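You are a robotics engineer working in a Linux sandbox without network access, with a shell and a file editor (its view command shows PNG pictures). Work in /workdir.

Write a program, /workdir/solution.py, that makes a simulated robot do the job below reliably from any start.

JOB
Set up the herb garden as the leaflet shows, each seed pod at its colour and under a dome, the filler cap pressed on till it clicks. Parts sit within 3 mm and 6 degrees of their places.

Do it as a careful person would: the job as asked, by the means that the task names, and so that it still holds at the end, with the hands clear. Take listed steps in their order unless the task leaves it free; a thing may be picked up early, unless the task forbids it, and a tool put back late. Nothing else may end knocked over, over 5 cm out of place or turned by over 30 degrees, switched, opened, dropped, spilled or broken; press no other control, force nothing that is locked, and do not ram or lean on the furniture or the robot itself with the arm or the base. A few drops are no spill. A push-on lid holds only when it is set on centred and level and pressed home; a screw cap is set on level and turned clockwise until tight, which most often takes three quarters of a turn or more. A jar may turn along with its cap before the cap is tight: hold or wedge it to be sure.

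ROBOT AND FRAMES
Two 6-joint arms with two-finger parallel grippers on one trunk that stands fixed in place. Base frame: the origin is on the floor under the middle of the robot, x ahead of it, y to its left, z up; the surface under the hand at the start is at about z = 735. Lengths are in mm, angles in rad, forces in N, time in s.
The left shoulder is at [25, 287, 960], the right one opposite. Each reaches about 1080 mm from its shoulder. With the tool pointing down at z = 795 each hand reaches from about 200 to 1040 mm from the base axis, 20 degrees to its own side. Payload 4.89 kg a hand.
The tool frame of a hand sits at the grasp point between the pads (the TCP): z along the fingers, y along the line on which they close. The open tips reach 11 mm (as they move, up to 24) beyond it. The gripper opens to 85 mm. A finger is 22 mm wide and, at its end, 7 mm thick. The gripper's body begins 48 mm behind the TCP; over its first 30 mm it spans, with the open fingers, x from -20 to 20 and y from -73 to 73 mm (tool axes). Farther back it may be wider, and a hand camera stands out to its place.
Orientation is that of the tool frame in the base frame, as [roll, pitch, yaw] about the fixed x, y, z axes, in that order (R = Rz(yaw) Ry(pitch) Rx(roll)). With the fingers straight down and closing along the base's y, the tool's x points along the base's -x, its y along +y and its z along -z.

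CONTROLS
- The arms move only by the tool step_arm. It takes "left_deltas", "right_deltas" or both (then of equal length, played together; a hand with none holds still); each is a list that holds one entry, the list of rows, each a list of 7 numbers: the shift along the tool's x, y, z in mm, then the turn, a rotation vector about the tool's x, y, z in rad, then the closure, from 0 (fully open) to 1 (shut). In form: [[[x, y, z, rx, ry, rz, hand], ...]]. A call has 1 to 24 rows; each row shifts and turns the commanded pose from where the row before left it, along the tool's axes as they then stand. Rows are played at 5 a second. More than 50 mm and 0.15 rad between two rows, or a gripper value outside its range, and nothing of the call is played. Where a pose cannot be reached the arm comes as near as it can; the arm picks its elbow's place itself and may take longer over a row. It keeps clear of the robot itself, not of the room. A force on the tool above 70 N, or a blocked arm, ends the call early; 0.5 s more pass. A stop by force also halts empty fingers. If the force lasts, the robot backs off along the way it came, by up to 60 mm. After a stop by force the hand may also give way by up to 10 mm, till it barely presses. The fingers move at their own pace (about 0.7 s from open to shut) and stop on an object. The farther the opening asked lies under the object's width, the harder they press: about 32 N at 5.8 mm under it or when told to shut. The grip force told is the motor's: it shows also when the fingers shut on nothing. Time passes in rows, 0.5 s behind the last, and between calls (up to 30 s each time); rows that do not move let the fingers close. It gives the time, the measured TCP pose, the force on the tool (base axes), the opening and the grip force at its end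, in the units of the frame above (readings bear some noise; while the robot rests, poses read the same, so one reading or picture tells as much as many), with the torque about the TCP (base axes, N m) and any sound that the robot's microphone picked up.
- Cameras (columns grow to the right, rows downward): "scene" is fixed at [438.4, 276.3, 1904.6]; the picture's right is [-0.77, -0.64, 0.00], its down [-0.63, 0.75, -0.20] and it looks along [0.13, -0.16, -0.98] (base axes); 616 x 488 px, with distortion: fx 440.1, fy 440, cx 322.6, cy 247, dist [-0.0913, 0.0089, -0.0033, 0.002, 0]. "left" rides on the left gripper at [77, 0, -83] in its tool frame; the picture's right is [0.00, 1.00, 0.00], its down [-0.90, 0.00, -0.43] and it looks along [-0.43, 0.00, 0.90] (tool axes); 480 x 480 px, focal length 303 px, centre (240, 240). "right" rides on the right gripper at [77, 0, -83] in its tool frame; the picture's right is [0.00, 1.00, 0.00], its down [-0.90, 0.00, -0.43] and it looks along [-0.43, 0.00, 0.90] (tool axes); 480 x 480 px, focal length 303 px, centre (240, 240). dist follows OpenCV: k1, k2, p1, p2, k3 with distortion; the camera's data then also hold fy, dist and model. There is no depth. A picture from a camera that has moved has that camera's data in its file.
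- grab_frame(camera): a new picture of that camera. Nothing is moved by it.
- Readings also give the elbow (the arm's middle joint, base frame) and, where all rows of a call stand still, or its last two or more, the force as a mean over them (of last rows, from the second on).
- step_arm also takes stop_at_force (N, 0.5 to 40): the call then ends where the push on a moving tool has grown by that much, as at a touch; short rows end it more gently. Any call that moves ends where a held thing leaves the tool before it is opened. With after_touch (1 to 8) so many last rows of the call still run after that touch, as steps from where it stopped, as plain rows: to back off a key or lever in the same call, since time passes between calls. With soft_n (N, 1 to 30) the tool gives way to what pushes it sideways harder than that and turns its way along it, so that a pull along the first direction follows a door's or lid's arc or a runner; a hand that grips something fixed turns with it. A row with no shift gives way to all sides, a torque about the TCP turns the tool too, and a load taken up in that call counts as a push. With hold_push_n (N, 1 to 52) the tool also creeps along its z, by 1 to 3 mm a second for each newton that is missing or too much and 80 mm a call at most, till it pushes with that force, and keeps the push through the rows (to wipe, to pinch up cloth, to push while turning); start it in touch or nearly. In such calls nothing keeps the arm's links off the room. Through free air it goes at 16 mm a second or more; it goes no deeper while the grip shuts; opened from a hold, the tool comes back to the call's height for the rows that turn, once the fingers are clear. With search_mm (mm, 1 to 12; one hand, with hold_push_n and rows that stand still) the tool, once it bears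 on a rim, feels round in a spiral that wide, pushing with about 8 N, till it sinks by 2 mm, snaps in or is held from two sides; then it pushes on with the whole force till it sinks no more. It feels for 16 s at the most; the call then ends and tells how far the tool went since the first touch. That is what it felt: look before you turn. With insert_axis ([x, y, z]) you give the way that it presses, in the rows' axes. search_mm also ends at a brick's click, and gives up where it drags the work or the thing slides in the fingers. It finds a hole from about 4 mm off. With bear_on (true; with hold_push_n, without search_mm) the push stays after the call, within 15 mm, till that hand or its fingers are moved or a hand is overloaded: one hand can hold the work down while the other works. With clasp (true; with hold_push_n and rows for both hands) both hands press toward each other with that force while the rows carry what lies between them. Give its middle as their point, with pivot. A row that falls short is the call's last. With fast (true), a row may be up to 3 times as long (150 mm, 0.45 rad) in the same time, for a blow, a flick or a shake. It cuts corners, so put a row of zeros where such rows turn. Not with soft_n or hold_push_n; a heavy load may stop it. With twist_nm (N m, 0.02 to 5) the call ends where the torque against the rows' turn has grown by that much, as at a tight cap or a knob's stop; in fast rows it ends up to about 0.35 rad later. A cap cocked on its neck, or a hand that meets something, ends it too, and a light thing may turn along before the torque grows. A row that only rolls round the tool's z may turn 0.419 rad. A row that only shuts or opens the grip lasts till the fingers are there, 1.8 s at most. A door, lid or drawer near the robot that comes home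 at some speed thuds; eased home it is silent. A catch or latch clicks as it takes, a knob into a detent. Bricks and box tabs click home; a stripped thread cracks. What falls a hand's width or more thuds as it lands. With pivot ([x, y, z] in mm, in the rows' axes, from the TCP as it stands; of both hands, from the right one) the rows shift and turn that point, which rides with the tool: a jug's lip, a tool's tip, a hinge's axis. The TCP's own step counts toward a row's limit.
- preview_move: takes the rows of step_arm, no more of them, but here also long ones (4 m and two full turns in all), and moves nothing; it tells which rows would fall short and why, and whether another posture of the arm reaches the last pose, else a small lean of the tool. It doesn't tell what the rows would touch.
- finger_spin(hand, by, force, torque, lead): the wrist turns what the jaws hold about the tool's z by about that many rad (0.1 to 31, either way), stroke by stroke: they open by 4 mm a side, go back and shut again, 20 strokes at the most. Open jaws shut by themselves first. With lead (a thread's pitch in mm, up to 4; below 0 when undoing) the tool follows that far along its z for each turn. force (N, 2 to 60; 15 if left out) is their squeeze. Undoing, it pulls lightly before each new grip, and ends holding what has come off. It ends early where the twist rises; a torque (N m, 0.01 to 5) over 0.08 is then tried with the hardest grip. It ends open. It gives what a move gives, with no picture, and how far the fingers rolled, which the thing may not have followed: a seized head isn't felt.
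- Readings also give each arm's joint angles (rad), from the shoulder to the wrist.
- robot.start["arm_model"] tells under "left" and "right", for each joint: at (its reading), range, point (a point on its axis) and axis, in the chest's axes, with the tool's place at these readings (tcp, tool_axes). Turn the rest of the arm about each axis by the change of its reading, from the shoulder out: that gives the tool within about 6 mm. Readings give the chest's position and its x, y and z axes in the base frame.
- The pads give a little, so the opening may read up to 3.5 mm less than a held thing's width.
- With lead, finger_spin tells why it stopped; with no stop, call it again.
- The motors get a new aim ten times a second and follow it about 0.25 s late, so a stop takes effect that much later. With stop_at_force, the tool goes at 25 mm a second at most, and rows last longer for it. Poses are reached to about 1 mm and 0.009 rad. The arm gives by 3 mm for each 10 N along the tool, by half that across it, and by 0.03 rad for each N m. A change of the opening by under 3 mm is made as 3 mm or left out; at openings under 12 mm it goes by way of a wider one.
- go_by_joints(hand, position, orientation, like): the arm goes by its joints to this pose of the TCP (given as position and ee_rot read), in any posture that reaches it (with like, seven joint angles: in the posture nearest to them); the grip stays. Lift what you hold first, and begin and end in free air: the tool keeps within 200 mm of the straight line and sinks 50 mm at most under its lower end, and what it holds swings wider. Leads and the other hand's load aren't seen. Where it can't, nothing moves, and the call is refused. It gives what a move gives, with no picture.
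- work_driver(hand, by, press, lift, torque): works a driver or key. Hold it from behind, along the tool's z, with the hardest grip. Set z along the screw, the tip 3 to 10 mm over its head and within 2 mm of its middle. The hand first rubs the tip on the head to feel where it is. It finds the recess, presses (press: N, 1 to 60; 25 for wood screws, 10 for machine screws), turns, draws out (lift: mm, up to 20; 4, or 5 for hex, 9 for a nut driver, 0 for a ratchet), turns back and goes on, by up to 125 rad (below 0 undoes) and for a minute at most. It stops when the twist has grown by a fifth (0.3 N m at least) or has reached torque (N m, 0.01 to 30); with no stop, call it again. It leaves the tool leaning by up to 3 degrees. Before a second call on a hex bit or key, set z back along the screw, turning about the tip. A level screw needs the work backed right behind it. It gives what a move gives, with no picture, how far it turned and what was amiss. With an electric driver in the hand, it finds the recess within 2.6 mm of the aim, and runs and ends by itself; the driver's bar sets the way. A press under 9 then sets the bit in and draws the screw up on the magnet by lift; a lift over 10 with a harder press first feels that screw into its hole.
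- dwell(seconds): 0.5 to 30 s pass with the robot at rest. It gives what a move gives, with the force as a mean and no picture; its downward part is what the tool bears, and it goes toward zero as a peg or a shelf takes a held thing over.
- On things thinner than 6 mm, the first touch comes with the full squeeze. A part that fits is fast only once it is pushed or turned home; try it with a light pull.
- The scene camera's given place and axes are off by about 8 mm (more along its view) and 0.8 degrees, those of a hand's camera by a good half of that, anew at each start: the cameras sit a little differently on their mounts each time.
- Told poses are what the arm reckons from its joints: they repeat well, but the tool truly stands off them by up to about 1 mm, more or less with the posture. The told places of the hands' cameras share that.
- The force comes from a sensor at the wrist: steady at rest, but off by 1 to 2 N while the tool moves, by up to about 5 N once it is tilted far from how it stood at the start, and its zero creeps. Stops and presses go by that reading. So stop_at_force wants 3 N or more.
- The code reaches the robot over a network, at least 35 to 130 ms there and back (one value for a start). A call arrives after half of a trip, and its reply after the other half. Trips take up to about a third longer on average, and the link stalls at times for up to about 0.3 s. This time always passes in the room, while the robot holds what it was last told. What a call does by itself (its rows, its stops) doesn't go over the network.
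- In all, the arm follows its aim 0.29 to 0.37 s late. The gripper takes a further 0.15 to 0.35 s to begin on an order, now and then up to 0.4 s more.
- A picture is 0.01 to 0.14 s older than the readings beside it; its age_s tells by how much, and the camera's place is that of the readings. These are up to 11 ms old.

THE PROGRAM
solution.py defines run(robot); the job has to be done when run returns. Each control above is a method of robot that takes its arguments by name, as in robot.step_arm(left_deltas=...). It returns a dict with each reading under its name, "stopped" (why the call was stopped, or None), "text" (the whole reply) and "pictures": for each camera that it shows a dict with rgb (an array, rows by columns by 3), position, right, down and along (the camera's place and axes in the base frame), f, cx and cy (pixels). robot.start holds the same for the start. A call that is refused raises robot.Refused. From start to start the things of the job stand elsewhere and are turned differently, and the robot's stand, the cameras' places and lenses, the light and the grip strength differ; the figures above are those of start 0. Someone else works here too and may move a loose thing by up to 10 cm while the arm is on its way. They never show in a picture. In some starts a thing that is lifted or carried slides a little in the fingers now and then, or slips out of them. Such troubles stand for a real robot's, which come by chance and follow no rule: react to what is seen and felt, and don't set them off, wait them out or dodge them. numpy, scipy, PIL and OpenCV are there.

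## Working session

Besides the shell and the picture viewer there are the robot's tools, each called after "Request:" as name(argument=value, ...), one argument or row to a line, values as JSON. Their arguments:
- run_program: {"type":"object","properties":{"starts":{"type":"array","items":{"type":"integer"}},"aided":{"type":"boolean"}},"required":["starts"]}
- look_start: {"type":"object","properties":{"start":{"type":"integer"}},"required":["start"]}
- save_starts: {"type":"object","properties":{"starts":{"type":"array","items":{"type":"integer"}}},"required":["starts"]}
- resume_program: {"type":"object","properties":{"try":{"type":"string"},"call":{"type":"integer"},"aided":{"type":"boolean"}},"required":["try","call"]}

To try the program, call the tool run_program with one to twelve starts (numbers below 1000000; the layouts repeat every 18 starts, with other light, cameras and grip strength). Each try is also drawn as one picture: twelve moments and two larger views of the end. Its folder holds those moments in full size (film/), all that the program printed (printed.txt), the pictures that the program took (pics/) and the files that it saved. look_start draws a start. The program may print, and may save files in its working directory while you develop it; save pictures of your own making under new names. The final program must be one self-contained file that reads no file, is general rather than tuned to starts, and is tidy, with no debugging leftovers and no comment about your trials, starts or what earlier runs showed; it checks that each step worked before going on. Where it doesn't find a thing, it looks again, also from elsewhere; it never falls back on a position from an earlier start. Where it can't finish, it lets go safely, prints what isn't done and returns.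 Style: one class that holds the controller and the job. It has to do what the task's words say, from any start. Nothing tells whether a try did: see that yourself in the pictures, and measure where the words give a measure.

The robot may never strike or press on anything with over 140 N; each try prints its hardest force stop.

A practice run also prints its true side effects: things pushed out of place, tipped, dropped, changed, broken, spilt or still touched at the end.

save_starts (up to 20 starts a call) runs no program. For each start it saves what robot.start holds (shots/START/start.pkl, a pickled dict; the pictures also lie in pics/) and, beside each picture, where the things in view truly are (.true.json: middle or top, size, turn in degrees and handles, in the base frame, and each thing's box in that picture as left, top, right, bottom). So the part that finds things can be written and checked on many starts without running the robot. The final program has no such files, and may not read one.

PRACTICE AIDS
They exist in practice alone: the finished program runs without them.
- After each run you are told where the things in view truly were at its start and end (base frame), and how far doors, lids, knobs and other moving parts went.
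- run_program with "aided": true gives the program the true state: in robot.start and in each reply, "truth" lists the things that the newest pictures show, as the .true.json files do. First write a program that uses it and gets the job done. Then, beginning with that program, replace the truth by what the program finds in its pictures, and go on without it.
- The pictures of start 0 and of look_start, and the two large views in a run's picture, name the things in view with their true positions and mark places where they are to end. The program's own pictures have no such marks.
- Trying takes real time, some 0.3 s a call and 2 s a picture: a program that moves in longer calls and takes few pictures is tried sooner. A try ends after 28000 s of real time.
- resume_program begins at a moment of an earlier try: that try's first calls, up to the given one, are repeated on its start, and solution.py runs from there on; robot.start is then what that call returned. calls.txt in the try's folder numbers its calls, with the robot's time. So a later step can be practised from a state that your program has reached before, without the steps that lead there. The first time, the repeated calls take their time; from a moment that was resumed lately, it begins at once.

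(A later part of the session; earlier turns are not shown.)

```bash
cd /workdir/dev && wc -l src/* && cat src/00_head* src/10_geometry* src/20_robot* src/25_kit*
```

```text
   34 src/00_head.py
  203 src/10_geometry.py
  132 src/20_robot.py
  114 src/25_kit.py
  318 src/30_vision.py
   78 src/35_calib.py
  116 src/40_move.py
  254 src/50_see.py
  144 src/60_plan.py
  259 src/70_handle.py
 1652 total
"""Sets up the herb garden: pump, deck, filler cap, net pots, seed pods, domes, lamp post, lamp hood.

The hand cameras calibrate themselves on a survey of the table. Each part is found by fitting the edges
of its model to the pictures, taken by the grasp that leaves the most room at both ends of its way,
measured again in the fingers, lowered by touch and checked in its place.
"""
from contextlib import suppress
from functools import lru_cache
from itertools import combinations

import cv2
import numpy as np
from numpy.linalg import inv, norm
from scipy.optimize import least_squares, linear_sum_assignment
from scipy.spatial import ConvexHull
from scipy.spatial.transform import Rotation

UP = np.array([0.0, 0.0, 1.0])
CIRCLE = np.array([(np.cos(a), np.sin(a)) for a in np.radians(np.arange(0, 360, 10))])
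HANDS, OTHER = {'left': 1, 'right': -1}, {'left': 'right', 'right': 'left'}
NOTHING = np.zeros((0, 16))


class Record:
    """A bundle of named values."""

    def __init__(self, **values):
        self.__dict__.update(values)


class Mishap(Exception):
    """A step did not work; the message says how."""


# ---------------------------------------------------------------- poses (4 x 4 matrices, mm)

def unit(v):
    return v / (np.linalg.norm(v, axis=-1, keepdims=True) + 1e-12)


def frame(position=(0, 0, 0), axes=None):
    pose = np.eye(4)
    pose[:3, 3] = position
    if axes is not None:
        pose[:3, :3] = axes
    return pose


def turn(axis, degrees):
    return frame(axes=Rotation.from_euler(axis, degrees, degrees=True).as_matrix())


def raised(pose, height):
    return frame((0, 0, height)) @ pose


def apply(pose, points):
    return np.asarray(points, float) @ pose[:3, :3].T + pose[:3, 3]


def nudged(pose, twist, pivot):
    """The pose shifted by twist[:3] and turned by the rotation vector twist[3:] about a point."""
    axes = Rotation.from_rotvec(twist[3:]).as_matrix()
    return frame(pivot + twist[:3] - axes @ pivot, axes) @ pose


def angle_between(a, b):
    return np.degrees(np.arccos(np.clip(unit(a) @ unit(b), -1, 1)))


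def tilt_of(pose):
    return angle_between(pose[:3, 2], UP)


def yaw_of(pose):
    return np.degrees(np.arctan2(pose[1, 0], pose[0, 0]))


def spacing(one, two):
    return norm(one[:3, 3] - two[:3, 3])


def middle_of(thing):
    return apply(thing.pose, thing.kind.middle)


def tool_down(position, yaw=0, lean=0):
    """Tool pose with the fingers down and the camera facing yaw; lean swings the fingers that way."""
    return frame(position) @ turn('z', yaw) @ turn('y', 180 - lean)


def grid(*axes):
    return np.stack(np.meshgrid(*axes, indexing='ij'), -1).reshape(-1, len(axes)).astype(float)


# ---------------------------------------------------------------- shapes
# A piece is (solids, edges). A solid is a box or a cylinder: middle, half sizes, is round, nine axes' entries.
# An edge sample is a point, the normals of the two faces that meet there, and how squarely both faces
# must be seen for it to show where it is not part of the outline.
MARK, SHARP, SMOOTH = 0.0, 0.15, 1.0


def straight_edge(a, b, normal_1, normal_2, sort=SHARP):
    a, b = np.array(a, float), np.array(b, float)
    length = np.linalg.norm(b - a)
    count = int(min(length / 2.9, 8 + length / 9.7)) + 1
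    return [[*(a + (b - a) * (i + 0.5) / count), *normal_1, *normal_2, sort] for i in range(count)]


def outline(x, y, width, depth, z, facing=1, outward=1, sort=SHARP):
    """Edges round a level rectangle."""
    edges = []
    for nx, ny in ((1, 0), (0, 1), (-1, 0), (0, -1)):
        ends = [(x + (nx - s * ny) * width / 2, y + (ny + s * nx) * depth / 2, z) for s in (-1, 1)]
        edges += straight_edge(*ends, (0, 0, facing), (nx * outward, ny * outward, 0), sort)
    return edges


def solid(x, y, width, depth, low, high, is_round=False):
    return [x, y, (low + high) / 2, width / 2, depth / 2, (high - low) / 2, is_round, *np.eye(3).ravel()]


def block(x, y, width, depth, low, high):
    edges = outline(x, y, width, depth, high) + outline(x, y, width, depth, low, -1)
    for sx, sy in grid((-1, 1), (-1, 1)):
        corner = (x + sx * width / 2, y + sy * depth / 2)
        edges += straight_edge((*corner, low), (*corner, high), (sx, 0, 0), (0, sy, 0))
    return [solid(x, y, width, depth, low, high)], edges


def walls(x, y, width, depth, low, high, thickness):
    """A rectangular tube of these outer sizes."""
    solids = []
    for side in (-0.5, 0.5):
        solids += [solid(x + side * (width - thickness), y, thickness, depth, low, high),
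                   solid(x, y + side * (depth - thickness), width, thickness, low, high)]
    mouth = outline(x, y, width - 2 * thickness, depth - 2 * thickness, high, outward=-1, sort=MARK)
    return solids, block(x, y, width, depth, low, high)[1] + mouth


def hole(x, y, radius, z):
    return [], [[x + radius * c, y + radius * s, z, 0, 0, 1, -c, -s, 0, MARK] for c, s in CIRCLE]


def lathe(x, y, profile):
    """A solid of revolution from (radius, height) pairs, listed from the foot up."""
    profile = np.array(profile, float)
    steps = np.diff(profile, axis=0)
    normals = np.vstack([(0, -1), unit(np.c_[steps[:, 1], -steps[:, 0]]), (0, 1)])
    solids, edges = [], []
    for (radius, z), below, above in zip(profile, normals, normals[1:]):
        edges += [[*((x, y) + radius * out), z, *(below[0] * out), below[1], *(above[0] * out), above[1],
                   SHARP if below @ above < 0.5 else SMOOTH] for out in CIRCLE]
    for (r0, z0), (r1, z1), (across, up) in zip(profile, profile[1:], normals[1:]):
        if z1 > z0:
            solids.append(solid(x, y, 2 * min(r0, r1), 2 * min(r0, r1), z0, z1, True))
            for one, two in zip(CIRCLE, np.roll(CIRCLE, 1, axis=0)):
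                out = unit(one + two)
                edges += straight_edge((*((x, y) + r0 * out), z0), (*((x, y) + r1 * out), z1),
                                       (*(across * one), up), (*(across * two), up), SMOOTH)
    return solids, edges


def shape(pieces, clear=False, **traits):
    """A rigid body made of these pieces; clear tells whether one sees through it."""
    solids = np.array([row for piece in pieces for row in piece[0]], float).reshape(-1, 16)
    edges = np.array([row for piece in pieces for row in piece[1]], float)
    low, high = edges[:, :3].min(0), edges[:, :3].max(0)
    points = edges[np.unique(np.round(edges[:, :3] / 4), axis=0, return_index=True)[1], :3]
    return Record(solids=solids, edges=edges, points=points, middle=(low + high) / 2, size=high - low, clear=clear,
                  **traits)


def with_edges(kind, edges, **changes):
    return Record(**vars(kind) | changes | {'edges': edges})


def placed(solids, pose):
    axes = pose[:3, :3] @ solids[:, 7:].reshape(-1, 3, 3)
    return np.c_[apply(pose, solids[:, :3]), solids[:, 3:7], axes.reshape(-1, 9)]


def grown(solids, margin):
    return np.c_[solids[:, :3], solids[:, 3:6] + margin, solids[:, 6:]]


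def as_piece(kind, pose):
    """A shape in this pose, as a piece of a larger one."""
    edges, axes = kind.edges, pose[:3, :3].T
    return placed(kind.solids, pose), np.c_[apply(pose, edges[:, :3]), edges[:, 3:6] @ axes, edges[:, 6:9] @ axes, edges[:, 9]]


def in_solid_axes(solids, points):
    return (points[None] - solids[:, None, :3]) @ solids[:, 7:].reshape(-1, 3, 3)


def gaps(solids, points):
    """Signed distance of each of the placed solids (rows) from each of the points (columns)."""
    local = np.abs(in_solid_axes(solids, points))
    is_round = solids[:, 6] > 0
    local[is_round, :, 0] = np.hypot(local[is_round, :, 0], local[is_round, :, 1])
    local[is_round, :, 1] = 0
    x, y, z = np.moveaxis(local - solids[:, None, 3:6], -1, 0)
    outside = np.sqrt(np.maximum(x, 0) ** 2 + np.maximum(y, 0) ** 2 + np.maximum(z, 0) ** 2)
    return outside + np.minimum(np.maximum(np.maximum(x, y), z), 0)


def nearby(solids, points, margin):
    """Those of the placed solids that may come within the margin of the points."""
    extent = (np.abs(solids[:, 7:].reshape(-1, 3, 3)) @ solids[:, 3:6, None])[..., 0] + margin
    low, high = points.min(0, initial=np.inf), points.max(0, initial=-np.inf)
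    return solids[((solids[:, :3] + extent > low) & (solids[:, :3] - extent < high)).all(1)]


def distances(solids, points, limit):
    """Signed distance of each point from the nearest of the placed solids, up to a limit."""
    return gaps(nearby(solids, points, limit), points).min(0, initial=limit)


def hidden(solids, points, eye):
    """Which of the points have one of the placed solids between them and the eye."""
    if not len(solids) or not len(points):
        return np.zeros(len(points), bool)
    start = in_solid_axes(solids, points)
    way = in_solid_axes(solids, eye[None]) - start + 1e-9
    half = solids[:, None, 3:6] - 0.3
    crossings = np.stack([(-half - start) / way, (half - start) / way])
    enter, leave = crossings.min(0).max(-1), crossings.max(0).min(-1)
    a = (way[..., :2] ** 2).sum(-1)
    b = (way[..., :2] * start[..., :2]).sum(-1)
    root = np.sqrt(np.maximum(b * b - a * ((start[..., :2] ** 2).sum(-1) - half[..., 0] ** 2), 0))
    is_round = solids[:, 6:7] > 0
    enter = np.where(is_round, np.maximum(enter, (-b - root) / a), enter)
    leave = np.where(is_round, np.minimum(leave, (-b + root) / a), leave)
    return (np.maximum(enter, 0) < np.minimum(leave, 1)).any(0)


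# ---------------------------------------------------------------- the robot
WIDE_OPEN = 85
ROOMY, EXTRA_MOVE = 36, 15
CAMERA = frame((77.3, 0.4, -83.4)) @ turn('y', -25.5) @ turn('z', 90)
ALL_SIDES = ((0, 15), (90, 10), (0, -12), (0, -33), (-90, 10))
THREE_SIDES = ((0, -33), (-80, 15), (0, 10))
TABLE_TOP = np.array([solid(0, 0, 4000, 4000, -100, 0)])
BEAM = np.array([solid(0, 0, 350, 960, 600, 800)])


def tip_reach(opening):
    """How far the fingertips stand beyond the TCP: they swing forward as they close."""
    return np.sqrt(57 ** 2 - (opening / 2 - 6.3) ** 2) - 33


@lru_cache(None)
def hand_shape(opening):
    """The gripper in the tool frame. Its body and camera are drawn a little too large."""
    tip = tip_reach(opening)
    fingers = [block(0, side * (opening + inner + outer) / 2, width, outer - inner, tip - back, tip - front)
               for width, inner, outer, back, front in ((22, 0, 8, 5, 0), (22, 0, 11, 10, 5), (22, 0, 13, 40, 10),
                                                        (30, 0, 24, 46, 40), (38, -4, 33, 70, 46)) for side in (-1, 1)]
    fingers.append(block(0, 0, 40, 128 + opening / 5, -100, -48))
    body = [block(0, 0, 80, 80, -190, -90), block(70, 0, 72, 38, -130, -75), block(-43, 0, 32, 42, -130, -77)]
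    return shape(fingers + body, fingers=grown(shape(fingers).solids, 1.5))


def open_pads():
    """The edges that the two wide-open finger pads show to the hand's camera, in the tool frame."""
    pieces = []
    for side in (-1, 1):
        ends = (((11, 44.13, -25.4), (11, 44.13, 6)), ((11, 49.31, -25.4), (11, 49.31, 6)),
                ((11, 45, -26.37), (11, 48.4, -26.37)), ((11, 45, 7.73), (11, 48.4, 7.73)),
                ((-11, 42.77, -25.4), (-11, 42.77, 6)), ((-6, 42.77, 11.2), (6, 42.77, 11.2)))
        for a, b in np.array(ends) * (1, side, 1):
            sight = unit(CAMERA[:3, 3] - (a + b) / 2)
            normal = unit(np.cross(sight, b - a))
            pieces.append(([], straight_edge(a, b, normal, np.cross(unit(b - a), normal), -1)))
    return shape(pieces)


def arm(hand, tool):
    """The arm's posture at a tool pose: the wrist's links, its roll, its stretch, and the space left to the robot."""
    side, wrist = HANDS[hand], apply(tool, (0, 0, -242))
    base = np.array([60, 420 * side, 960])
    offset = wrist - base
    heading = np.arctan2(offset[1], offset[0]) + side * np.arcsin(134 / max(norm(offset[:2]), 134))
    out = np.array([np.cos(heading), np.sin(heading), 0])
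    across = np.array([-out[1], out[0], 0])
    link = unit(np.cross(tool[:3, 2], across))
    offset -= 100 * link
    stretch = np.hypot(offset @ out, offset[2]) * (offset @ out > 40)
    space = min(stretch - 205, norm(apply(tool, CAMERA[:3, 3]) - base + 180 * side * across) - 140,
                norm(wrist[:2] - base[:2] * (1, -1)) - 330)
    return Record(link=link, roll=np.arctan2(link @ tool[:3, 1], -link @ tool[:3, 0]), stretch=stretch, space=space,
                  joints=wrist - np.outer((0, 50, 100, 100, 100), link) + np.outer((0, 0, 0, 65, 130), side * across))


def leaning(tool):
    lean = angle_between(tool[:3, 2], -UP)
    return (lean / 14) ** 2 if lean < 58 else np.inf


def strain(hand, tool):
    """How awkward a tool pose is for the arm; infinite where it is out of reach."""
    posture = arm(hand, tool)
    if posture.space < 0 or posture.stretch > 808 or abs(posture.roll) > 2.93:
        return np.inf
    return leaning(tool) + (posture.roll / 2) ** 2 + ((posture.stretch - 505) / 270) ** 12


def sweep(hand, start, end, count):
    """Poses from start to end that keep clear of the robot; the wrist rolls the way round that its range allows."""
    first, last = arm(hand, start), arm(hand, end)
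    poses = np.linspace(start, end, count + 1)
    for pose, (roll, space) in zip(poses, np.linspace((first.roll, first.space), (last.roll, last.space), count + 1)):
        z = pose[:3, 2] = unit(pose[:3, 2])
        while (posture := arm(hand, pose)).space < min(space, 70) - 1:
            pose[0, 3] += 1
        x = pose[:3, 0] = -posture.link * np.cos(roll) - np.cross(z, posture.link) * np.sin(roll)
        pose[:3, 1] = np.cross(z, x)
    return poses


def rows_along(poses):
    """The shifts and turns that lead from each pose to the next."""
    steps = inv(poses[:-1]) @ poses[1:]
    return np.c_[steps[:, :3, 3], Rotation.from_matrix(steps[:, :3, :3]).as_rotvec()]


def path(hand, start, end, stride):
    """The poses after start that lead to end in rows of at most stride mm."""
    count = 1
    while True:
        poses = sweep(hand, start, end, count)
        rows = rows_along(poses)
        excess = max(norm(rows[:, :3], axis=1).max() / stride, norm(rows[:, 3:], axis=1).max() / 0.145)
        if excess <= 1:
            return poses[1:]
        count = int(count * excess) + 1


def viewpoint(hand, target, distance, yaw, lean, lowest):
    """A tool pose within reach, no lower than lowest, from which the camera has the target clear of the fingers."""
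    tool = tool_down((0, 0, 0), yaw, lean)
    sight, camera = apply(tool, (-0.24, 0, 0.97)), apply(tool, (77, 0, -83))
    distance = max(distance, (target[2] - camera[2] - lowest) / sight[2])
    tool[:3, 3] = target - distance * sight - camera
    outward = unit(np.array([max(target[0] - 60, 200), target[1] - 420 * HANDS[hand]]))
    for _ in range(40):
        posture = arm(hand, tool)
        tool[:2, 3] += 10 * outward * (int(posture.space < 30) - int(posture.stretch > 795))
    return tool


def crowding(hand, tool, opening, room):
    """How closely the hand comes to the solids and the edge points of a room; infinite where it would touch."""
    body = hand_shape(opening)
    points = apply(tool, body.points)
    close = room.points[((room.points > points.min(0) - 12) & (room.points < points.max(0) + 12)).all(1)]
    points = points[points[:, 2] < close[:, 2].max(initial=points[:, 2].min()) + 12]
    clearances = np.r_[gaps(nearby(room.solids, points, 12), points).min(1),
                       distances(placed(body.solids, tool), close, 12).min(initial=12),
                       distances(room.solids, arm(hand, tool).joints, 82).min() - 70,
                       distances(room.furniture, apply(tool, body.points[::9]), 32).min() - 20]
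    return np.inf if clearances.min() < 0.8 else np.maximum(30 / clearances ** 2 - 0.2, 0).sum()


def cost_of(move):
    return move.cost


# ---------------------------------------------------------------- the kit
# A part's origin lies in the middle of its underside, with z up as it is to sit.
HOLES = [(48 * i, -11.8) for i in range(-2, 3)]
STRIP = grid(np.arange(-14, 15, 2), (-41, -40, -39), [5.5])
TRAY_FLOOR, CAP_STROKE, SEATED_PROOF, PATIENCE = 4, 1.4, 0.35, 12
POD_TOP = np.array([(radius * c, radius * s, z) for radius, z in ((8.5, 60), (11.3, 53)) for c, s in CIRCLE])
ALL_ROUND, ACROSS_Y, ACROSS_X = range(0, 360, 15), (0, 180), (90, 270)
STEEP, SLANTED = (0, -12, 12, -24, 24), (0, -12, 12, -24, 24, -36, 36, -45, 45)


def grasps(spot, width, azimuths, leans=STEEP, cost=0.0):
    """Ways to hold a part that is this wide, with the fingertips reaching down to the origin of the frame spot."""
    found = []
    for azimuth, lean in grid(azimuths, leans):
        aside = np.clip(lean / 7, -6, 6)
        tips = tool_down(UP * (11 - abs(aside)) * abs(np.sin(np.radians(lean))), azimuth, lean)
        found.append(Record(pose=spot @ tips @ frame((-aside, 0, -tip_reach(width))), width=width, cost=cost))
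    return found


def side_grasps(height, width, depth, faces, cost=0.0):
    """Ways to hold a part from its side, with the fingertips reaching this far past its axis."""
    spots = [frame(UP * height) @ turn('z', face) @ turn('y', 90) @ frame(-UP * depth) for face in faces]
    return [grasp for spot in spots for grasp in grasps(spot, width, ACROSS_Y, SLANTED + (-54,), cost)]


def end_grasps(length, depth):
    """Ways to hold a lying round part between its two ends."""
    spots = [frame(UP * length / 2) @ turn('z', face) @ turn('y', 90) @ frame(-UP * depth) for face in ACROSS_Y]
    return [grasp for spot in spots for grasp in grasps(spot, length, ACROSS_X, SLANTED, 2)]


def part(name, pieces, period=360, holds=(), toppled=(), **traits):
    """A kind of thing.

    period: the turn in degrees after which it is the same again, 0 if it is round.
    toppled: the turns that lay it down. entry: how far it goes down into or over its seat.
    nests: how deep it may stand in a hole. shelves: the heights at which other things may lie on it.
    proof: the share of its edges that pictures have to show. black: whether it is darker than all round it.
    leeway, slant: how far off its place its top may look, and by how many degrees it may seem to lean.
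    drop: how far above its seat it may be let go. squeeze: how far under its width the fingers are sent.
    spiral: how widely its seat is felt for.
    """
    usual = dict(entry=0, nests=0, shelves=(), proof=0.4, black=False, leeway=4, slant=6, drop=4, squeeze=9,
                 spiral=4)
    kind = shape(pieces, name=name, period=period, grasps=holds, **usual | traits)
    kind.large, kind.seated = kind.size.max() > 150, kind
    lying = [attitude @ frame(-kind.middle) for attitude in toppled]
    kind.lying = [raised(pose, -apply(pose, kind.points)[:, 2].min()) for pose in lying]
    return kind


def tray(rack_y, *fittings):
    rim = walls(0, 0, 282.4, 328.4, 0, 10.5, 5)[0], block(0, 0, 282.4, 328.4, 0, 10.5)[1]
    floor = [solid(0, 0, 274, 320, 0, TRAY_FLOOR)], []
    return part('tray', [rim, floor, block(0, rack_y, 256, 40, 4, 26), *fittings], shelves=(26,))


POST_STAND = [solid(-95, -115, 40, 24, 4, 33)], walls(-95, -115, 40, 24, 4, 33, 4.3)[1]
TRAYS = {'left': tray(-26, POST_STAND), 'right': tray(-30.5)}
TANK = part('tank', [walls(0, 0, 259, 118.6, 0, 76, 2.1), walls(0, 74.4, 41, 26.4, 0, 76, 5.2),
                     walls(0, 33.2, 47.4, 37.3, 9, 16.5, 2.7), block(0, 0, 255, 114.5, 0, 9),
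                     block(124.4, 0, 6, 114, 9, 70.3), block(-124.4, 0, 6, 114, 9, 70.3)], shelves=(9,))
PUMP = part('pump', [block(0, 0, 39.4, 29.7, 0, 33), lathe(0, 0, [(4.7, 33), (4.7, 43.5)])], 180,
            grasps(frame(UP * 20), 40, ACROSS_X, SLANTED) + grasps(frame(UP * 25), 40, ACROSS_X, cost=4)
            + grasps(frame(UP * 22), 30, ACROSS_Y, SLANTED) + grasps(frame(UP * 35), 9, ALL_ROUND, cost=25),
            [turn('x', 90), turn('y', 90)], entry=8, proof=0.26, black=True)
DECK = part('deck', [block(0, 0, 250, 110, 0, 5), lathe(0, 37.2, [(13, 5), (13, 23.5)]), hole(0, 37.2, 8.8, 23.5),
                     *(hole(x, y, 15.8, 5) for x, y in HOLES),
                     *(([], outline(x, -39.8, 36.3, 7.6, 5.3, sort=MARK)) for x, _ in HOLES)], 360,
            grasps(frame((0, 37.2, 8)), 26, ACROSS_X) + grasps(frame((0, 37.2, 8)), 26, ALL_ROUND, cost=4), entry=6,
            shelves=(5.5,), proof=0.38, drop=3)
# In the tank the deck's dark outline cannot be told from the dark gap round it.
DECK.seated = with_edges(DECK, DECK.edges[(np.abs(DECK.edges[:, :2]) < (124, 54)).all(1)])
CAP = part('filler cap', [lathe(0, 0, [(16.5, 0), (16.5, 13.1)])], 0, grasps(frame(UP * 3), 33, ALL_ROUND),
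           entry=10, proof=0.56)
POT = part('net pot', [lathe(0, 0, [(11.8, 0), (13.8, 20), (15.8, 39.9), (19.1, 39.9), (19.1, 52)]),
                       hole(0, 0, 13.3, 52)], 0,
           grasps(frame(UP * 42.5), 38, ALL_ROUND, SLANTED) + side_grasps(44, 38, 5, ACROSS_Y)
           + side_grasps(25, 29, 5, ACROSS_Y) + end_grasps(52, 6), [turn('y', 80)], entry=40, nests=41, proof=0.48,
           leeway=6, slant=20, drop=8, squeeze=5.5)
POD = part('seed pod', [lathe(0, 0, [(7.5, 0), (9.4, 23), (11.2, 45.7), (11.3, 45.7), (11.3, 59.9)])], 0,
           grasps(frame(UP * 50), 22, ALL_ROUND, SLANTED) + side_grasps(48, 22, 5, ACROSS_Y) + end_grasps(60, 4),
           [turn('y', 85)], entry=46, nests=48, leeway=6, slant=20, drop=8, squeeze=3)
DOME = part('dome', [lathe(0, 0, [(20.9, 0), (20.7, 20), (20, 27), (18.3, 32), (12, 35), (5, 36)])], 0,
            grasps(frame(UP * 11), 43, ALL_ROUND), entry=12, clear=True, proof=0.36, leeway=9, slant=20, drop=6,
            squeeze=4.5)
# On a pot the dome's foot cannot be told from the pot's rim.
DOME.seated = with_edges(DOME, DOME.edges[DOME.edges[:, 2] > 13])
POST = part('lamp post', [block(0, 0, 30, 14, 0, 173), block(0, 0, 22, 9.5, 173, 198)], 180,
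            grasps(frame(UP * 148), 14, ACROSS_Y, SLANTED) + grasps(frame(UP * 148), 30, ACROSS_X, SLANTED)
            + [grasp for height in (65, 95, 115, 135) for width, depth, faces, cost in
               ((30, 1, ACROSS_X, 18), (30, 5, ACROSS_X, 4), (30, 12, ACROSS_X, 2), (14, 9, ACROSS_Y, 2))
               for grasp in side_grasps(height, width, depth, faces, cost + 4 + abs(height - 95) / 20)],
            [turn('x', 90), turn('y', 90)], entry=57, nests=59, proof=0.44, leeway=7, drop=25, spiral=7)
HOOD = part('lamp hood', [walls(0, 0, 33, 21, 0, 28, 5.3), block(0, -87.2, 234, 49.2, 0, 13.3),
                          block(0, -36.5, 32.6, 52, 0, 12.6), hole(95.9, -87.2, 5.6, 13.3)], 360,
            grasps(frame((0, -44, 2)), 33, ACROSS_X, SLANTED), entry=25, shelves=(13,), proof=0.5, leeway=6)
STOCK = ((DECK, 'left'), (HOOD, 'right'), (POT, 'left'), (POD, 'right'), (CAP, 'left'), (DOME, 'right'),
         (POST, 'left'), (PUMP, 'left'))


def leaflet_steps():
    """The steps in the leaflet's order: a kind of part, the step that it sits on, and where on that."""
    def step(kind, base, *offset):
        return Record(kind=kind, base=base, offset=frame(offset), part=None, hue=np.zeros(3), tries=0)

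    deck, post = step(DECK, None, 0, 0, 70.3), step(POST, None, 0, 74.4, 19)
    pots = [step(POT, deck, *HOLES[index], -34.6) for index in (2, 1, 3, 0, 4)]
    return [step(PUMP, None, 0, 33, 9), deck, step(CAP, deck, 0, 37.2, 13.4), *pots,
            *(step(POD, pot, 0, 0, 4) for pot in pots), *(step(DOME, pot, 0, 0, 40) for pot in pots),
            post, step(HOOD, post, 0, 0, 173)]
```

```bash
cd /workdir/dev && cat src/30_vision* src/35_calib*
```

```text
# ---------------------------------------------------------------- pictures
# What a fit may change: each column is a twist of the size to be expected.
ANY_WAY = np.diag([5, 5, 5, 0.1, 0.1, 0.1])
UPRIGHT = ANY_WAY[:, [0, 1, 2, 5]]
SLIDING = ANY_WAY[:, [0, 1, 5]]


def edge_maps(rgb, blur):
    """A picture's gradient tensor, the slope that counts as faint in it, and the directions of its edges."""
    rgb = cv2.GaussianBlur(rgb, (0, 0), blur)
    gx, gy = cv2.Scharr(rgb, -1, 1, 0, scale=1 / 32), cv2.Scharr(rgb, -1, 0, 1, scale=1 / 32)
    xx, xy, yy = (gx * gx).mean(2), (gx * gy).mean(2), (gy * gy).mean(2)
    faint = 1.6 * float(np.percentile(xx + yy, 35)) ** 0.5 + 0.012 * cv2.GaussianBlur(rgb.mean(2), (0, 0), 2)
    # Directions are doubled angles, so that they can be blurred and do not depend on the sign of the step.
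    directions = np.dstack([xx - yy, 2 * xy]) / (xx + yy + faint ** 2)[..., None]
    return np.dstack([xx, 2 * xy, yy]), faint, cv2.GaussianBlur(directions, (0, 0), 1.0)


def make_view(rgb, told, f, centre, fingers=NOTHING):
    """A picture with its camera and its edges. fingers are the placed solids of the hand that took it."""
    rgb = np.asarray(rgb, np.float32)
    tensor, faint, directions = edge_maps(rgb, 0.7)
    return Record(rgb=rgb, told=told, pose=told, f=f, centre=centre, fingers=fingers,
                  tensor=tensor, faint=faint, fine=directions, coarse=edge_maps(rgb, 1.8)[2])


def view_of(picture, opening):
    axes = Rotation.from_matrix(np.stack([picture['right'], picture['down'], picture['along']], 1)).as_matrix()
    told = frame(picture['position'], axes)
    return make_view(picture['rgb'], told, picture['f'], np.array([picture['cx'], picture['cy']]) - 0.5,
                     placed(hand_shape(round(opening)).fingers, told @ inv(CAMERA)))


def project(view, points):
    local = (points - view.pose[:3, 3]) @ view.pose[:3, :3]
    return view.centre + view.f * local[..., :2] / np.maximum(local[..., 2:], 1.0)


def rays(view, pixels, pose=None):
    axes = (view.pose if pose is None else pose)[:3, :3]
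    flat = (pixels - view.centre) / view.f
    return unit(flat @ axes[:, :2].T + axes[:, 2])


def in_picture(view, pixels, margin=4):
    return ((pixels > margin) & (pixels < np.array(view.rgb.shape[1::-1]) - 1 - margin)).all(-1)


def sample(image, pixels):
    """Interpolated values of an image at an array of pixel positions; zero outside it."""
    flat = pixels.reshape(-1, 2).astype(np.float32)
    padded = np.vstack([flat, np.zeros((1024 - len(flat) % 1024, 2), np.float32)]).reshape(-1, 1024, 2)
    values = cv2.remap(image, padded, None, cv2.INTER_LINEAR)
    return values.reshape(-1, *image.shape[2:])[:len(flat)].reshape(*pixels.shape[:-1], *image.shape[2:])


def image_normals(view, points, tangents):
    along = unit(project(view, points + tangents) - project(view, points))
    return np.stack([-along[..., 1], along[..., 0]], -1)


def visible_edges(kind, pose, view, others):
    """Indices, places and normals in the picture of the edge samples that this view should show."""
    points = apply(pose, kind.edges[:, :3])
    sight = unit(apply(inv(pose), view.pose[:3, 3]) - kind.edges[:, :3])
    facing_1, facing_2 = (kind.edges[:, 3:6] * sight).sum(1), (kind.edges[:, 6:9] * sight).sum(1)
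    tangents = unit(np.cross(kind.edges[:, 3:6], kind.edges[:, 6:9]))
    crease = np.minimum(facing_1, facing_2) > kind.edges[:, 9]
    shows = ((facing_1 * facing_2 < 0) | crease) & (np.abs((tangents * sight).sum(1)) < 0.985)
    index = np.flatnonzero(shows & in_picture(view, project(view, points)))
    blockers = in_sight_line(np.vstack([placed(kind.solids, pose), view.fingers, others]), kind, pose, view)
    index = index[~hidden(blockers, points[index], view.pose[:3, 3])]
    return index, points[index], image_normals(view, points[index], tangents[index] @ pose[:3, :3].T)


def in_sight_line(solids, kind, pose, view):
    """Those of the solids that are near enough to the line of sight to hide some of a thing."""
    middle = apply(pose, kind.middle)
    way = unit(view.pose[:3, 3] - middle)
    offset = solids[:, :3] - middle
    aside = norm(offset - np.maximum(offset @ way, 0)[:, None] * way, axis=1)
    return solids[aside < norm(solids[:, 3:6], axis=1) + norm(kind.size) / 2]


def nearest_edges(view, points, normals, span):
    """Offset in pixels along each normal to the likeliest edge in the picture, and how distinct it is."""
    steps = np.arange(-np.ceil(span) - 1, np.ceil(span) + 1.1, 0.5)
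    along = normals[:, ::-1] * (1, -1)
    pixels = project(view, points)[:, None] + steps[:, None] * normals[:, None]
    tensor = sum(sample(view.tensor, pixels + shift * along[:, None]) for shift in (-1.2, 0, 1.2)) / 3
    across = (tensor * np.c_[normals[:, 0] ** 2, normals.prod(1), normals[:, 1] ** 2][:, None]).sum(-1)
    total = tensor[..., 0] + tensor[..., 2]
    distinct = (np.maximum(2 * across - total, 0) / (total + sample(view.faint, pixels) ** 2 + 1e-6))[:, 2:-2]
    slope = np.sqrt(np.maximum(across, 0))
    before, here, after = slope[:, :-4], slope[:, 2:-2], slope[:, 4:]
    distinct *= (here >= slope[:, 1:-3]) & (here > slope[:, 3:-1])
    offset = steps[2:-2] + np.clip(0.5 * (after - before) / np.maximum(2 * here - before - after, 1e-6), -0.6, 0.6)
    best = np.arange(len(points)), (distinct * np.sqrt(here) * np.exp(-(offset / span) ** 2)).argmax(1)
    return offset[best], distinct[best]


def match(kind, pose, views, others):
    """The share of a thing's expected edges that the views show, and how many edge samples they expect."""
    found = [np.zeros(0)]
    for view in views:
        _, points, normals = visible_edges(kind, pose, view, others)
        if len(points):
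            offset, distinct = nearest_edges(view, points, normals, 2)
            found.append(distinct * np.exp(-(offset / 1.5) ** 2))
    found = np.concatenate(found)
    return found.sum() / (len(found) + 3), len(found)


def fit(kind, pose, views, others, freedom, spans=(5, 3, 2, 1.5), pivot=None):
    """Refines a pose on the edges in the views. freedom's columns are the twists to expect about the pivot."""
    start, amounts = pose, np.zeros(freedom.shape[1])
    pivot = apply(pose, kind.middle) if pivot is None else pivot
    for span in spans:
        slopes, misses, weights = [], [], []
        for view in views:
            _, points, normals = visible_edges(kind, pose, view, others)
            if len(points):
                offset, distinct = nearest_edges(view, points, normals, span)
                pixels = project(view, points)
                shift = np.stack([((project(view, points + axis) - pixels) * normals).sum(1) for axis in np.eye(3)], 1)
                slopes.append(np.c_[shift, np.cross(points - pivot, shift)] @ freedom)
                misses.append(offset + slopes[-1] @ amounts)
                weights.append(distinct)
        if not slopes:
            break
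        slopes, misses, weights = np.vstack(slopes), np.concatenate(misses), np.concatenate(weights)
        for scale in (1, 0.6, 0.4, 0.4, 0.4):
            trust = weights / (1 + ((misses - slopes @ amounts) / (span * scale)) ** 2) ** 2
            amounts = np.linalg.solve(slopes.T * trust @ slopes + np.eye(len(amounts)), slopes.T @ (trust * misses))
        pose = nudged(start, freedom @ amounts, pivot)
    return pose


def best_fit(kind, starts, views, others, *how):
    """The best of the fits from these starts, and how it matches the views."""
    poses = [fit(kind, start, views, others, *how) for start in starts]
    return max(((pose, *match(kind, pose, views, others)) for pose in poses), key=lambda found: found[1])


def as_seen(kind, pose, view, others):
    """A kind with its edges moved to where a close view shows them, which allows for dents and rounded corners."""
    index, points, normals = visible_edges(kind, pose, view, others)
    edges = kind.edges.copy()
    if len(index):
        offset, distinct = nearest_edges(view, points, normals, 4)
        shifts = offset * (distinct > 0.4) * apply(inv(view.pose), points)[:, 2] / view.f
        edges[index, :3] = apply(inv(pose), points + shifts[:, None] * normals @ view.pose[:3, :2].T)
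    return with_edges(kind, edges, solids=grown(kind.solids, -1.2))


def slid(kind, pose, view, others):
    """The likeliest pose of a held thing that may have slid along the pads or turned between them."""
    axes, pads, near = view.tool[:3, :3], apply(view.tool, (0, 0, 14)), np.arange(-14, 14.1, 0.7)
    freedom = np.kron(np.eye(2), axes) * (1, 0.3, 1, 0.004, 0.02, 0.004)
    expected, found = match(kind, pose, [view], others)[1] + 1, []
    for angles in np.arange(-22, 23).reshape(9, 5):
        turned = [nudged(pose, np.r_[0, 0, 0, angle * axes[:, 1]], pads) for angle in np.radians(angles)]
        best = fit(kind, likeliest(kind, turned, grid(near, [0], near) @ axes.T, [view], 0.008), [view], others, freedom,
                   (3, 2, 1.5), pads)
        score, count = match(kind, best, [view], others)
        change = angle_between(best[:3, :3] @ pose[:3, :3].T @ axes[:, 2], axes[:, 2]) + norm(apply(best @ inv(pose), pads) - pads)
        found.append(Record(pose=best, cost=0.008 * change - score * min(count / expected, 1) ** 0.5))
    return min(found, key=cost_of).pose


def shift_scores(kind, pose, shifts, views, coarse=False):
    """For each shift of a pose, from -1 to 1, how well the pictures' edges run along the thing's."""
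    total, count = np.zeros(len(shifts)), 10
    for view in views:
        _, points, normals = visible_edges(kind, pose, view, NOTHING)
        if len(points):
            stride = len(points) // 60 + 1
            x, y, z = (np.float32(a)[:, None] + np.float32(b) for a, b in
                       zip(apply(inv(view.pose), points[::stride]).T, (shifts @ view.pose[:3, :3]).T))
            scale = np.float32(view.f) / np.maximum(z, 1)
            found = cv2.remap(view.coarse if coarse else view.fine, x * scale + np.float32(view.centre[0]),
                              y * scale + np.float32(view.centre[1]), cv2.INTER_LINEAR)
            nx, ny = np.float32(normals[::stride]).T
            total += stride * ((nx * nx - ny * ny) @ found[..., 0] + 2 * nx * ny @ found[..., 1])
            count += len(points)
    return total / count


def likeliest(kind, poses, shifts, views, reluctance=0.0):
    """The best of these poses under any of these shifts; reluctance is the cost of a mm of shift."""
    scores = np.array([shift_scores(kind, pose, shifts, views) for pose in poses]) - reluctance * norm(shifts, axis=1)
    pose, shift = np.unravel_index(scores.argmax(), scores.shape)
    return frame(shifts[shift]) @ poses[pose]


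def perched(kind, seat, views):
    """The likeliest pose of a part that is in its seat or has caught on the way in."""
    middle, aside = apply(seat, kind.middle), np.arange(-15, 16, 1.5)
    tilts = np.arctan(np.arange(-20, 21, 5) / max(kind.size.max(), 50))
    poses = [nudged(seat, np.r_[0, 0, 0, tilt, 0], middle) for tilt in grid(tilts, tilts)]
    return likeliest(kind, poses, grid(aside, aside, np.arange(0, kind.entry + 9, 2)), views_of(middle, views, 4))


def views_of(point, views, count):
    """The nearest of the views that have this point in sight."""
    showing = [view for view in views if in_picture(view, project(view, point), 15)
               and not hidden(view.fingers, point[None], view.pose[:3, 3])[0]]
    return sorted(showing, key=lambda view: norm(view.pose[:3, 3] - point))[:count]


def search(kind, rests, low, high, floor, views, count):
    """The likeliest poses of a thing that rests in one of these ways between two corners of an area."""
    reach = max(norm(apply(rest, kind.edges[:, :3])[:, :2], axis=1).max() for rest in rests)
    step = 5 if reach > 80 else 2
    attitudes = [turn('z', yaw) @ rest for rest in rests for yaw in
                 np.arange(0, kind.period + 0.1 if tilt_of(rest) < 1 else 360, np.degrees(2 * step / reach))]
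    shifts = grid(*[step * np.arange(-15, 16)] * 2, [0])
    cells = grid(*(np.arange(a + 15 * step, b + 15 * step, 31 * step) for a, b in zip(low, high)), [floor])
    scores = np.array([[shift_scores(kind, frame(cell) @ attitude, shifts, near, step > 2) for attitude in attitudes]
                       for cell, near in ((cell, views_of(cell, views, 4)) for cell in cells)])
    places, best, poses = cells[:, None] + shifts, scores.max(1), []
    for _ in range(count):
        cell, shift = np.unravel_index(best.argmax(), best.shape)
        poses.append(frame(places[cell, shift]) @ attitudes[scores[cell, :, shift].argmax()])
        best[norm(places - places[cell, shift], axis=-1) < 6 * step] = -1
    return poses


def colours(view, points):
    return sample(view.rgb, project(view, points))


def seen_colours(points, views, solids):
    """The colours that the views show at these points, in units of each picture's mean brightness."""
    return np.vstack([np.ones((1, 3))] + [colours(view, points[~hidden(solids, points, view.pose[:3, 3])]) / view.rgb.mean()
                                          for view in views_of(points.mean(0), views, 4)])


def tint(points, views, solids):
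    """A vector for the colour of a surface, whatever its brightness; it is zero for grey."""
    shades = np.log(seen_colours(points, views, solids) + 0.25)
    return np.median(shades - shades.mean(1, keepdims=True), axis=0)


def darkest_patch(views, low, high, floor, width=280):
    """The middle of the darkest square of this width on a level surface."""
    xs, ys = (np.arange(a - width / 2, b + width / 2, 10) for a, b in zip(low, high))
    points = grid(xs, ys, [floor])
    seen = np.array([in_picture(view, project(view, points)) & ~hidden(view.fingers, points, view.pose[:3, 3])
                     for view in views])
    shade = np.array([np.log((colours(view, points).max(1) + 5) / view.rgb.mean()) for view in views])
    shade = np.clip((shade * seen).sum(0) / np.maximum(seen.sum(0), 1), -0.4, 0).reshape(len(xs), len(ys))
    return points[cv2.blur(shade, (width // 10,) * 2, borderType=cv2.BORDER_CONSTANT).argmin()]


def greyscale(channel):
    return (255 * (channel / 255) ** 0.7).astype(np.uint8)


def unexplained_segments(view, things):
    """The ends of the long straight edges in a view that belong to none of these things."""
    ends = np.vstack([cv2.createLineSegmentDetector().detect(greyscale(view.rgb[..., channel]))[0]
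                      for channel in (0, 2)]).reshape(-1, 2, 2)
    ends = ends[norm(ends[:, 1] - ends[:, 0], axis=1) > 35]
    length, along = norm(ends[:, 1] - ends[:, 0], axis=1), unit(ends[:, 1] - ends[:, 0])
    hits = np.zeros(len(ends))
    for thing in things:
        _, points, normals = visible_edges(thing.kind, thing.pose, view, NOTHING)
        offset = project(view, points)[:, None] - ends.mean(1)
        ahead, aside = (np.abs((offset * axis).sum(2)) for axis in (along, along[:, ::-1] * (1, -1)))
        hits += ((ahead < length / 2) & (aside < 3) & (np.abs(normals @ along.T) < 0.04)).sum(0)
    return ends[hits < length / 18]


def straight_lines(views, floor, things, known, count):
    """Straight edges above the floor and off the known solids that the views agree on, the clearest first."""
    segments = [(view, rays(view, unexplained_segments(view, things))) for view in views]
    lines = [np.zeros((0, 2, 3))]
    for (one, rays_1), (two, rays_2) in combinations(segments, 2):
        planes = np.cross(rays_2[:, 0], rays_2[:, 1])
        way = planes @ (two.pose[:3, 3] - one.pose[:3, 3]) / (rays_1 @ planes.T + 1e-12)
        ends = (one.pose[:3, 3] + way[..., None] * rays_1[:, :, None]).swapaxes(1, 2).reshape(-1, 2, 3)
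        length, height = norm(ends[:, 0] - ends[:, 1], axis=1), ends[..., 2] - floor
        lines.append(ends[(length > 50) & (length < 190) & (height.min(1) > -3) & (height.max(1) < 215)
                          & (height.mean(1) > 9) & (height.min(1) < 100)])
    lines = np.vstack(lines)
    points = np.linspace(lines[:, 0], lines[:, 1], 12, axis=1)
    scores, counts = np.zeros(len(lines)), np.full(len(lines), 2.0)
    for view in views:
        pixels = project(view, points)
        nx, ny = np.moveaxis(image_normals(view, points, unit(lines[:, 1:] - lines[:, :1])), -1, 0)
        scores += (sample(view.fine, pixels) * np.stack([nx * nx - ny * ny, 2 * nx * ny], -1)).sum(-1).mean(1)
        counts += in_picture(view, pixels).mean(1)
    points, distinct = points[np.argsort(-scores / counts)[:5000]], []
    while len(points) and len(distinct) < count:
        line, along = points[0], unit(points[0, -1] - points[0, 0])
        points = points[norm(np.cross(points[:, [0, -1]] - line[0], along), axis=2).max(1) > 6]
        if np.median(distances(known, line, 10)) > 5:
            distinct.append((line.mean(0), along))
    return distinct


def poses_along(kind, point, along, views):
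    """Likely poses of a long thing that has one of its long edges on this line."""
    axes = Rotation.align_vectors([along], [UP])[0].as_matrix()
    centred = frame(-kind.middle)

    def shifted(poses, *steps):
        shifts = grid(*steps) @ axes.T
        scores = np.array([shift_scores(kind, pose @ centred, shifts, views) for pose in poses])
        return [frame(shifts[scores[i].argmax()]) @ poses[i] for i in np.argsort(-scores.max(1))]

    across = np.arange(-18, 19, 1.5)
    for rolled in shifted([frame(point, axes) @ turn('z', roll) for roll in range(0, 180, 12)], across, across, [0])[:2]:
        for pose in shifted([rolled, rolled @ turn('x', 180)], (-1.5, 0, 1.5), (-1.5, 0, 1.5), np.arange(-90, 90, 1.5)):
            yield pose @ centred


def crossing(pose_1, rays_1, pose_2, rays_2):
    """For pairs of rays from two cameras: the angle by which they miss, and the nearer way to where they meet."""
    base = pose_2[:3, 3] - pose_1[:3, 3]
    normal = np.cross(rays_1, rays_2)
    square = (normal ** 2).sum(1) + 1e-12
    way_1, way_2 = ((np.cross(base, other) * normal).sum(1) / square for other in (rays_2, rays_1))
    return normal @ base / np.sqrt(square) / (np.hypot(way_1, way_2) + 1e-6), way_1, way_2


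def mount_from_pads(views):
    """How a camera sits off its told mount, going by the open fingers, which alone stay sharp in its mean picture."""
    mean = make_view(np.mean([view.rgb for view in views], 0), CAMERA, views[0].f, views[0].centre)
    pads, across = open_pads(), np.arange(-12.6, 12.7, 0.9)
    shifts = grid(across, across, np.arange(-21, 22, 1.2)) @ CAMERA[:3, :3].T
    pose = likeliest(pads, [frame()], shifts, [mean])
    pose = fit(pads, pose, [mean], NOTHING, ANY_WAY * (1, 1, 1, 0.1, 0.1, 0.1), (2.5, 2, 1.5, 1.5))
    log('   pads', pose[:3, 3], np.array(match(pads, pose, [mean], NOTHING)))  #D
    return inv(CAMERA) @ inv(pose) @ CAMERA


def calibrate(views):
    """How a hand's camera sits off its told mount, and the points in the room that its views share."""
    sift = cv2.SIFT_create(1500, contrastThreshold=0.01, enable_precise_upscale=True)
    features = []
    for view in views:
        grey = greyscale(view.rgb.mean(2))
        keys, descriptors = sift.detectAndCompute(grey, None)
        if len(keys) > 2:
            features.append((view, np.array([key.pt for key in keys]), descriptors))

    def meet(pair, mount):
        one, pixels_1, two, pixels_2 = pair
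        pose_1, pose_2 = one.told @ mount, two.told @ mount
        miss, way_1, way_2 = crossing(pose_1, rays(one, pixels_1, pose_1), pose_2, rays(two, pixels_2, pose_2))
        return miss * one.f, np.minimum(way_1, way_2), pose_1[:3, 3] + way_1[:, None] * rays(one, pixels_1, pose_1)

    first_guess, pairs = mount_from_pads(views), []
    for (one, pixels_1, first), (two, pixels_2, second) in combinations(features, 2):
        matches = np.array([(a.queryIdx, a.trainIdx) for a, b in cv2.BFMatcher().knnMatch(first, second, k=2)
                            if a.distance < 0.75 * b.distance], int).reshape(-1, 2)
        a, b = pixels_1[matches[:, 0]], pixels_2[matches[:, 1]]
        miss, way, _ = meet((one, a, two, b), first_guess)
        keep = (np.abs(miss) < 4) & (way > 170) & (way < 8 * spacing(one.told, two.told))
        if keep.sum() > 5:
            pairs.append((one, a[keep], two, b[keep]))

    def mounted(milliradians):
        return nudged(first_guess, np.r_[0, 0, 0, milliradians / 1000], apply(inv(CAMERA), (0, 0, -8)))

    def misses(milliradians):
        return np.concatenate([meet(pair, mounted(milliradians))[0] for pair in pairs] + [milliradians / 2])

    amounts = least_squares(misses, np.zeros(3), loss='cauchy', f_scale=0.6).x
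    mount = mounted(amounts)
    log('   mount', amounts, sum(len(p[1]) for p in pairs))  #D
    points = [place[np.abs(miss) < 0.8] for miss, _, place in (meet(pair, mount) for pair in pairs)]
    return mount, np.vstack(points + [np.zeros((0, 3))])


def upright_board(points, floor):
    """A solid round the steep plane in which most of the points lie, down to the floor."""
    if len(points) < 12:
        return NOTHING
    a, b, c = points[np.random.default_rng(0).integers(len(points), size=(3, 400))]
    normals = unit(np.cross(b - a, c - a))
    inside = np.abs(points @ normals.T - (a * normals).sum(1)) < 5
    points = points[inside[:, (inside.sum(0) * (norm(normals[:, :2], axis=1) > 0.6)).argmax()]]
    points = points[(norm(points[:, None] - points, axis=2) < 50).sum(1) > 4]
    if len(points) < 12:
        return NOTHING
    normal = np.linalg.svd(points - points.mean(0), full_matrices=False)[2][2]
    across = unit(np.cross(normal, UP))
    pose = frame(points.mean(0), np.c_[across, normal, np.cross(across, normal)])
    x, _, z = apply(inv(pose), points).T
    foot = (floor - pose[2, 3]) / pose[2, 2]
    return placed(np.array([solid((x.min() + x.max()) / 2, 0, np.ptp(x) + 60, 14, foot, z.max() + 30)]), pose)
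```

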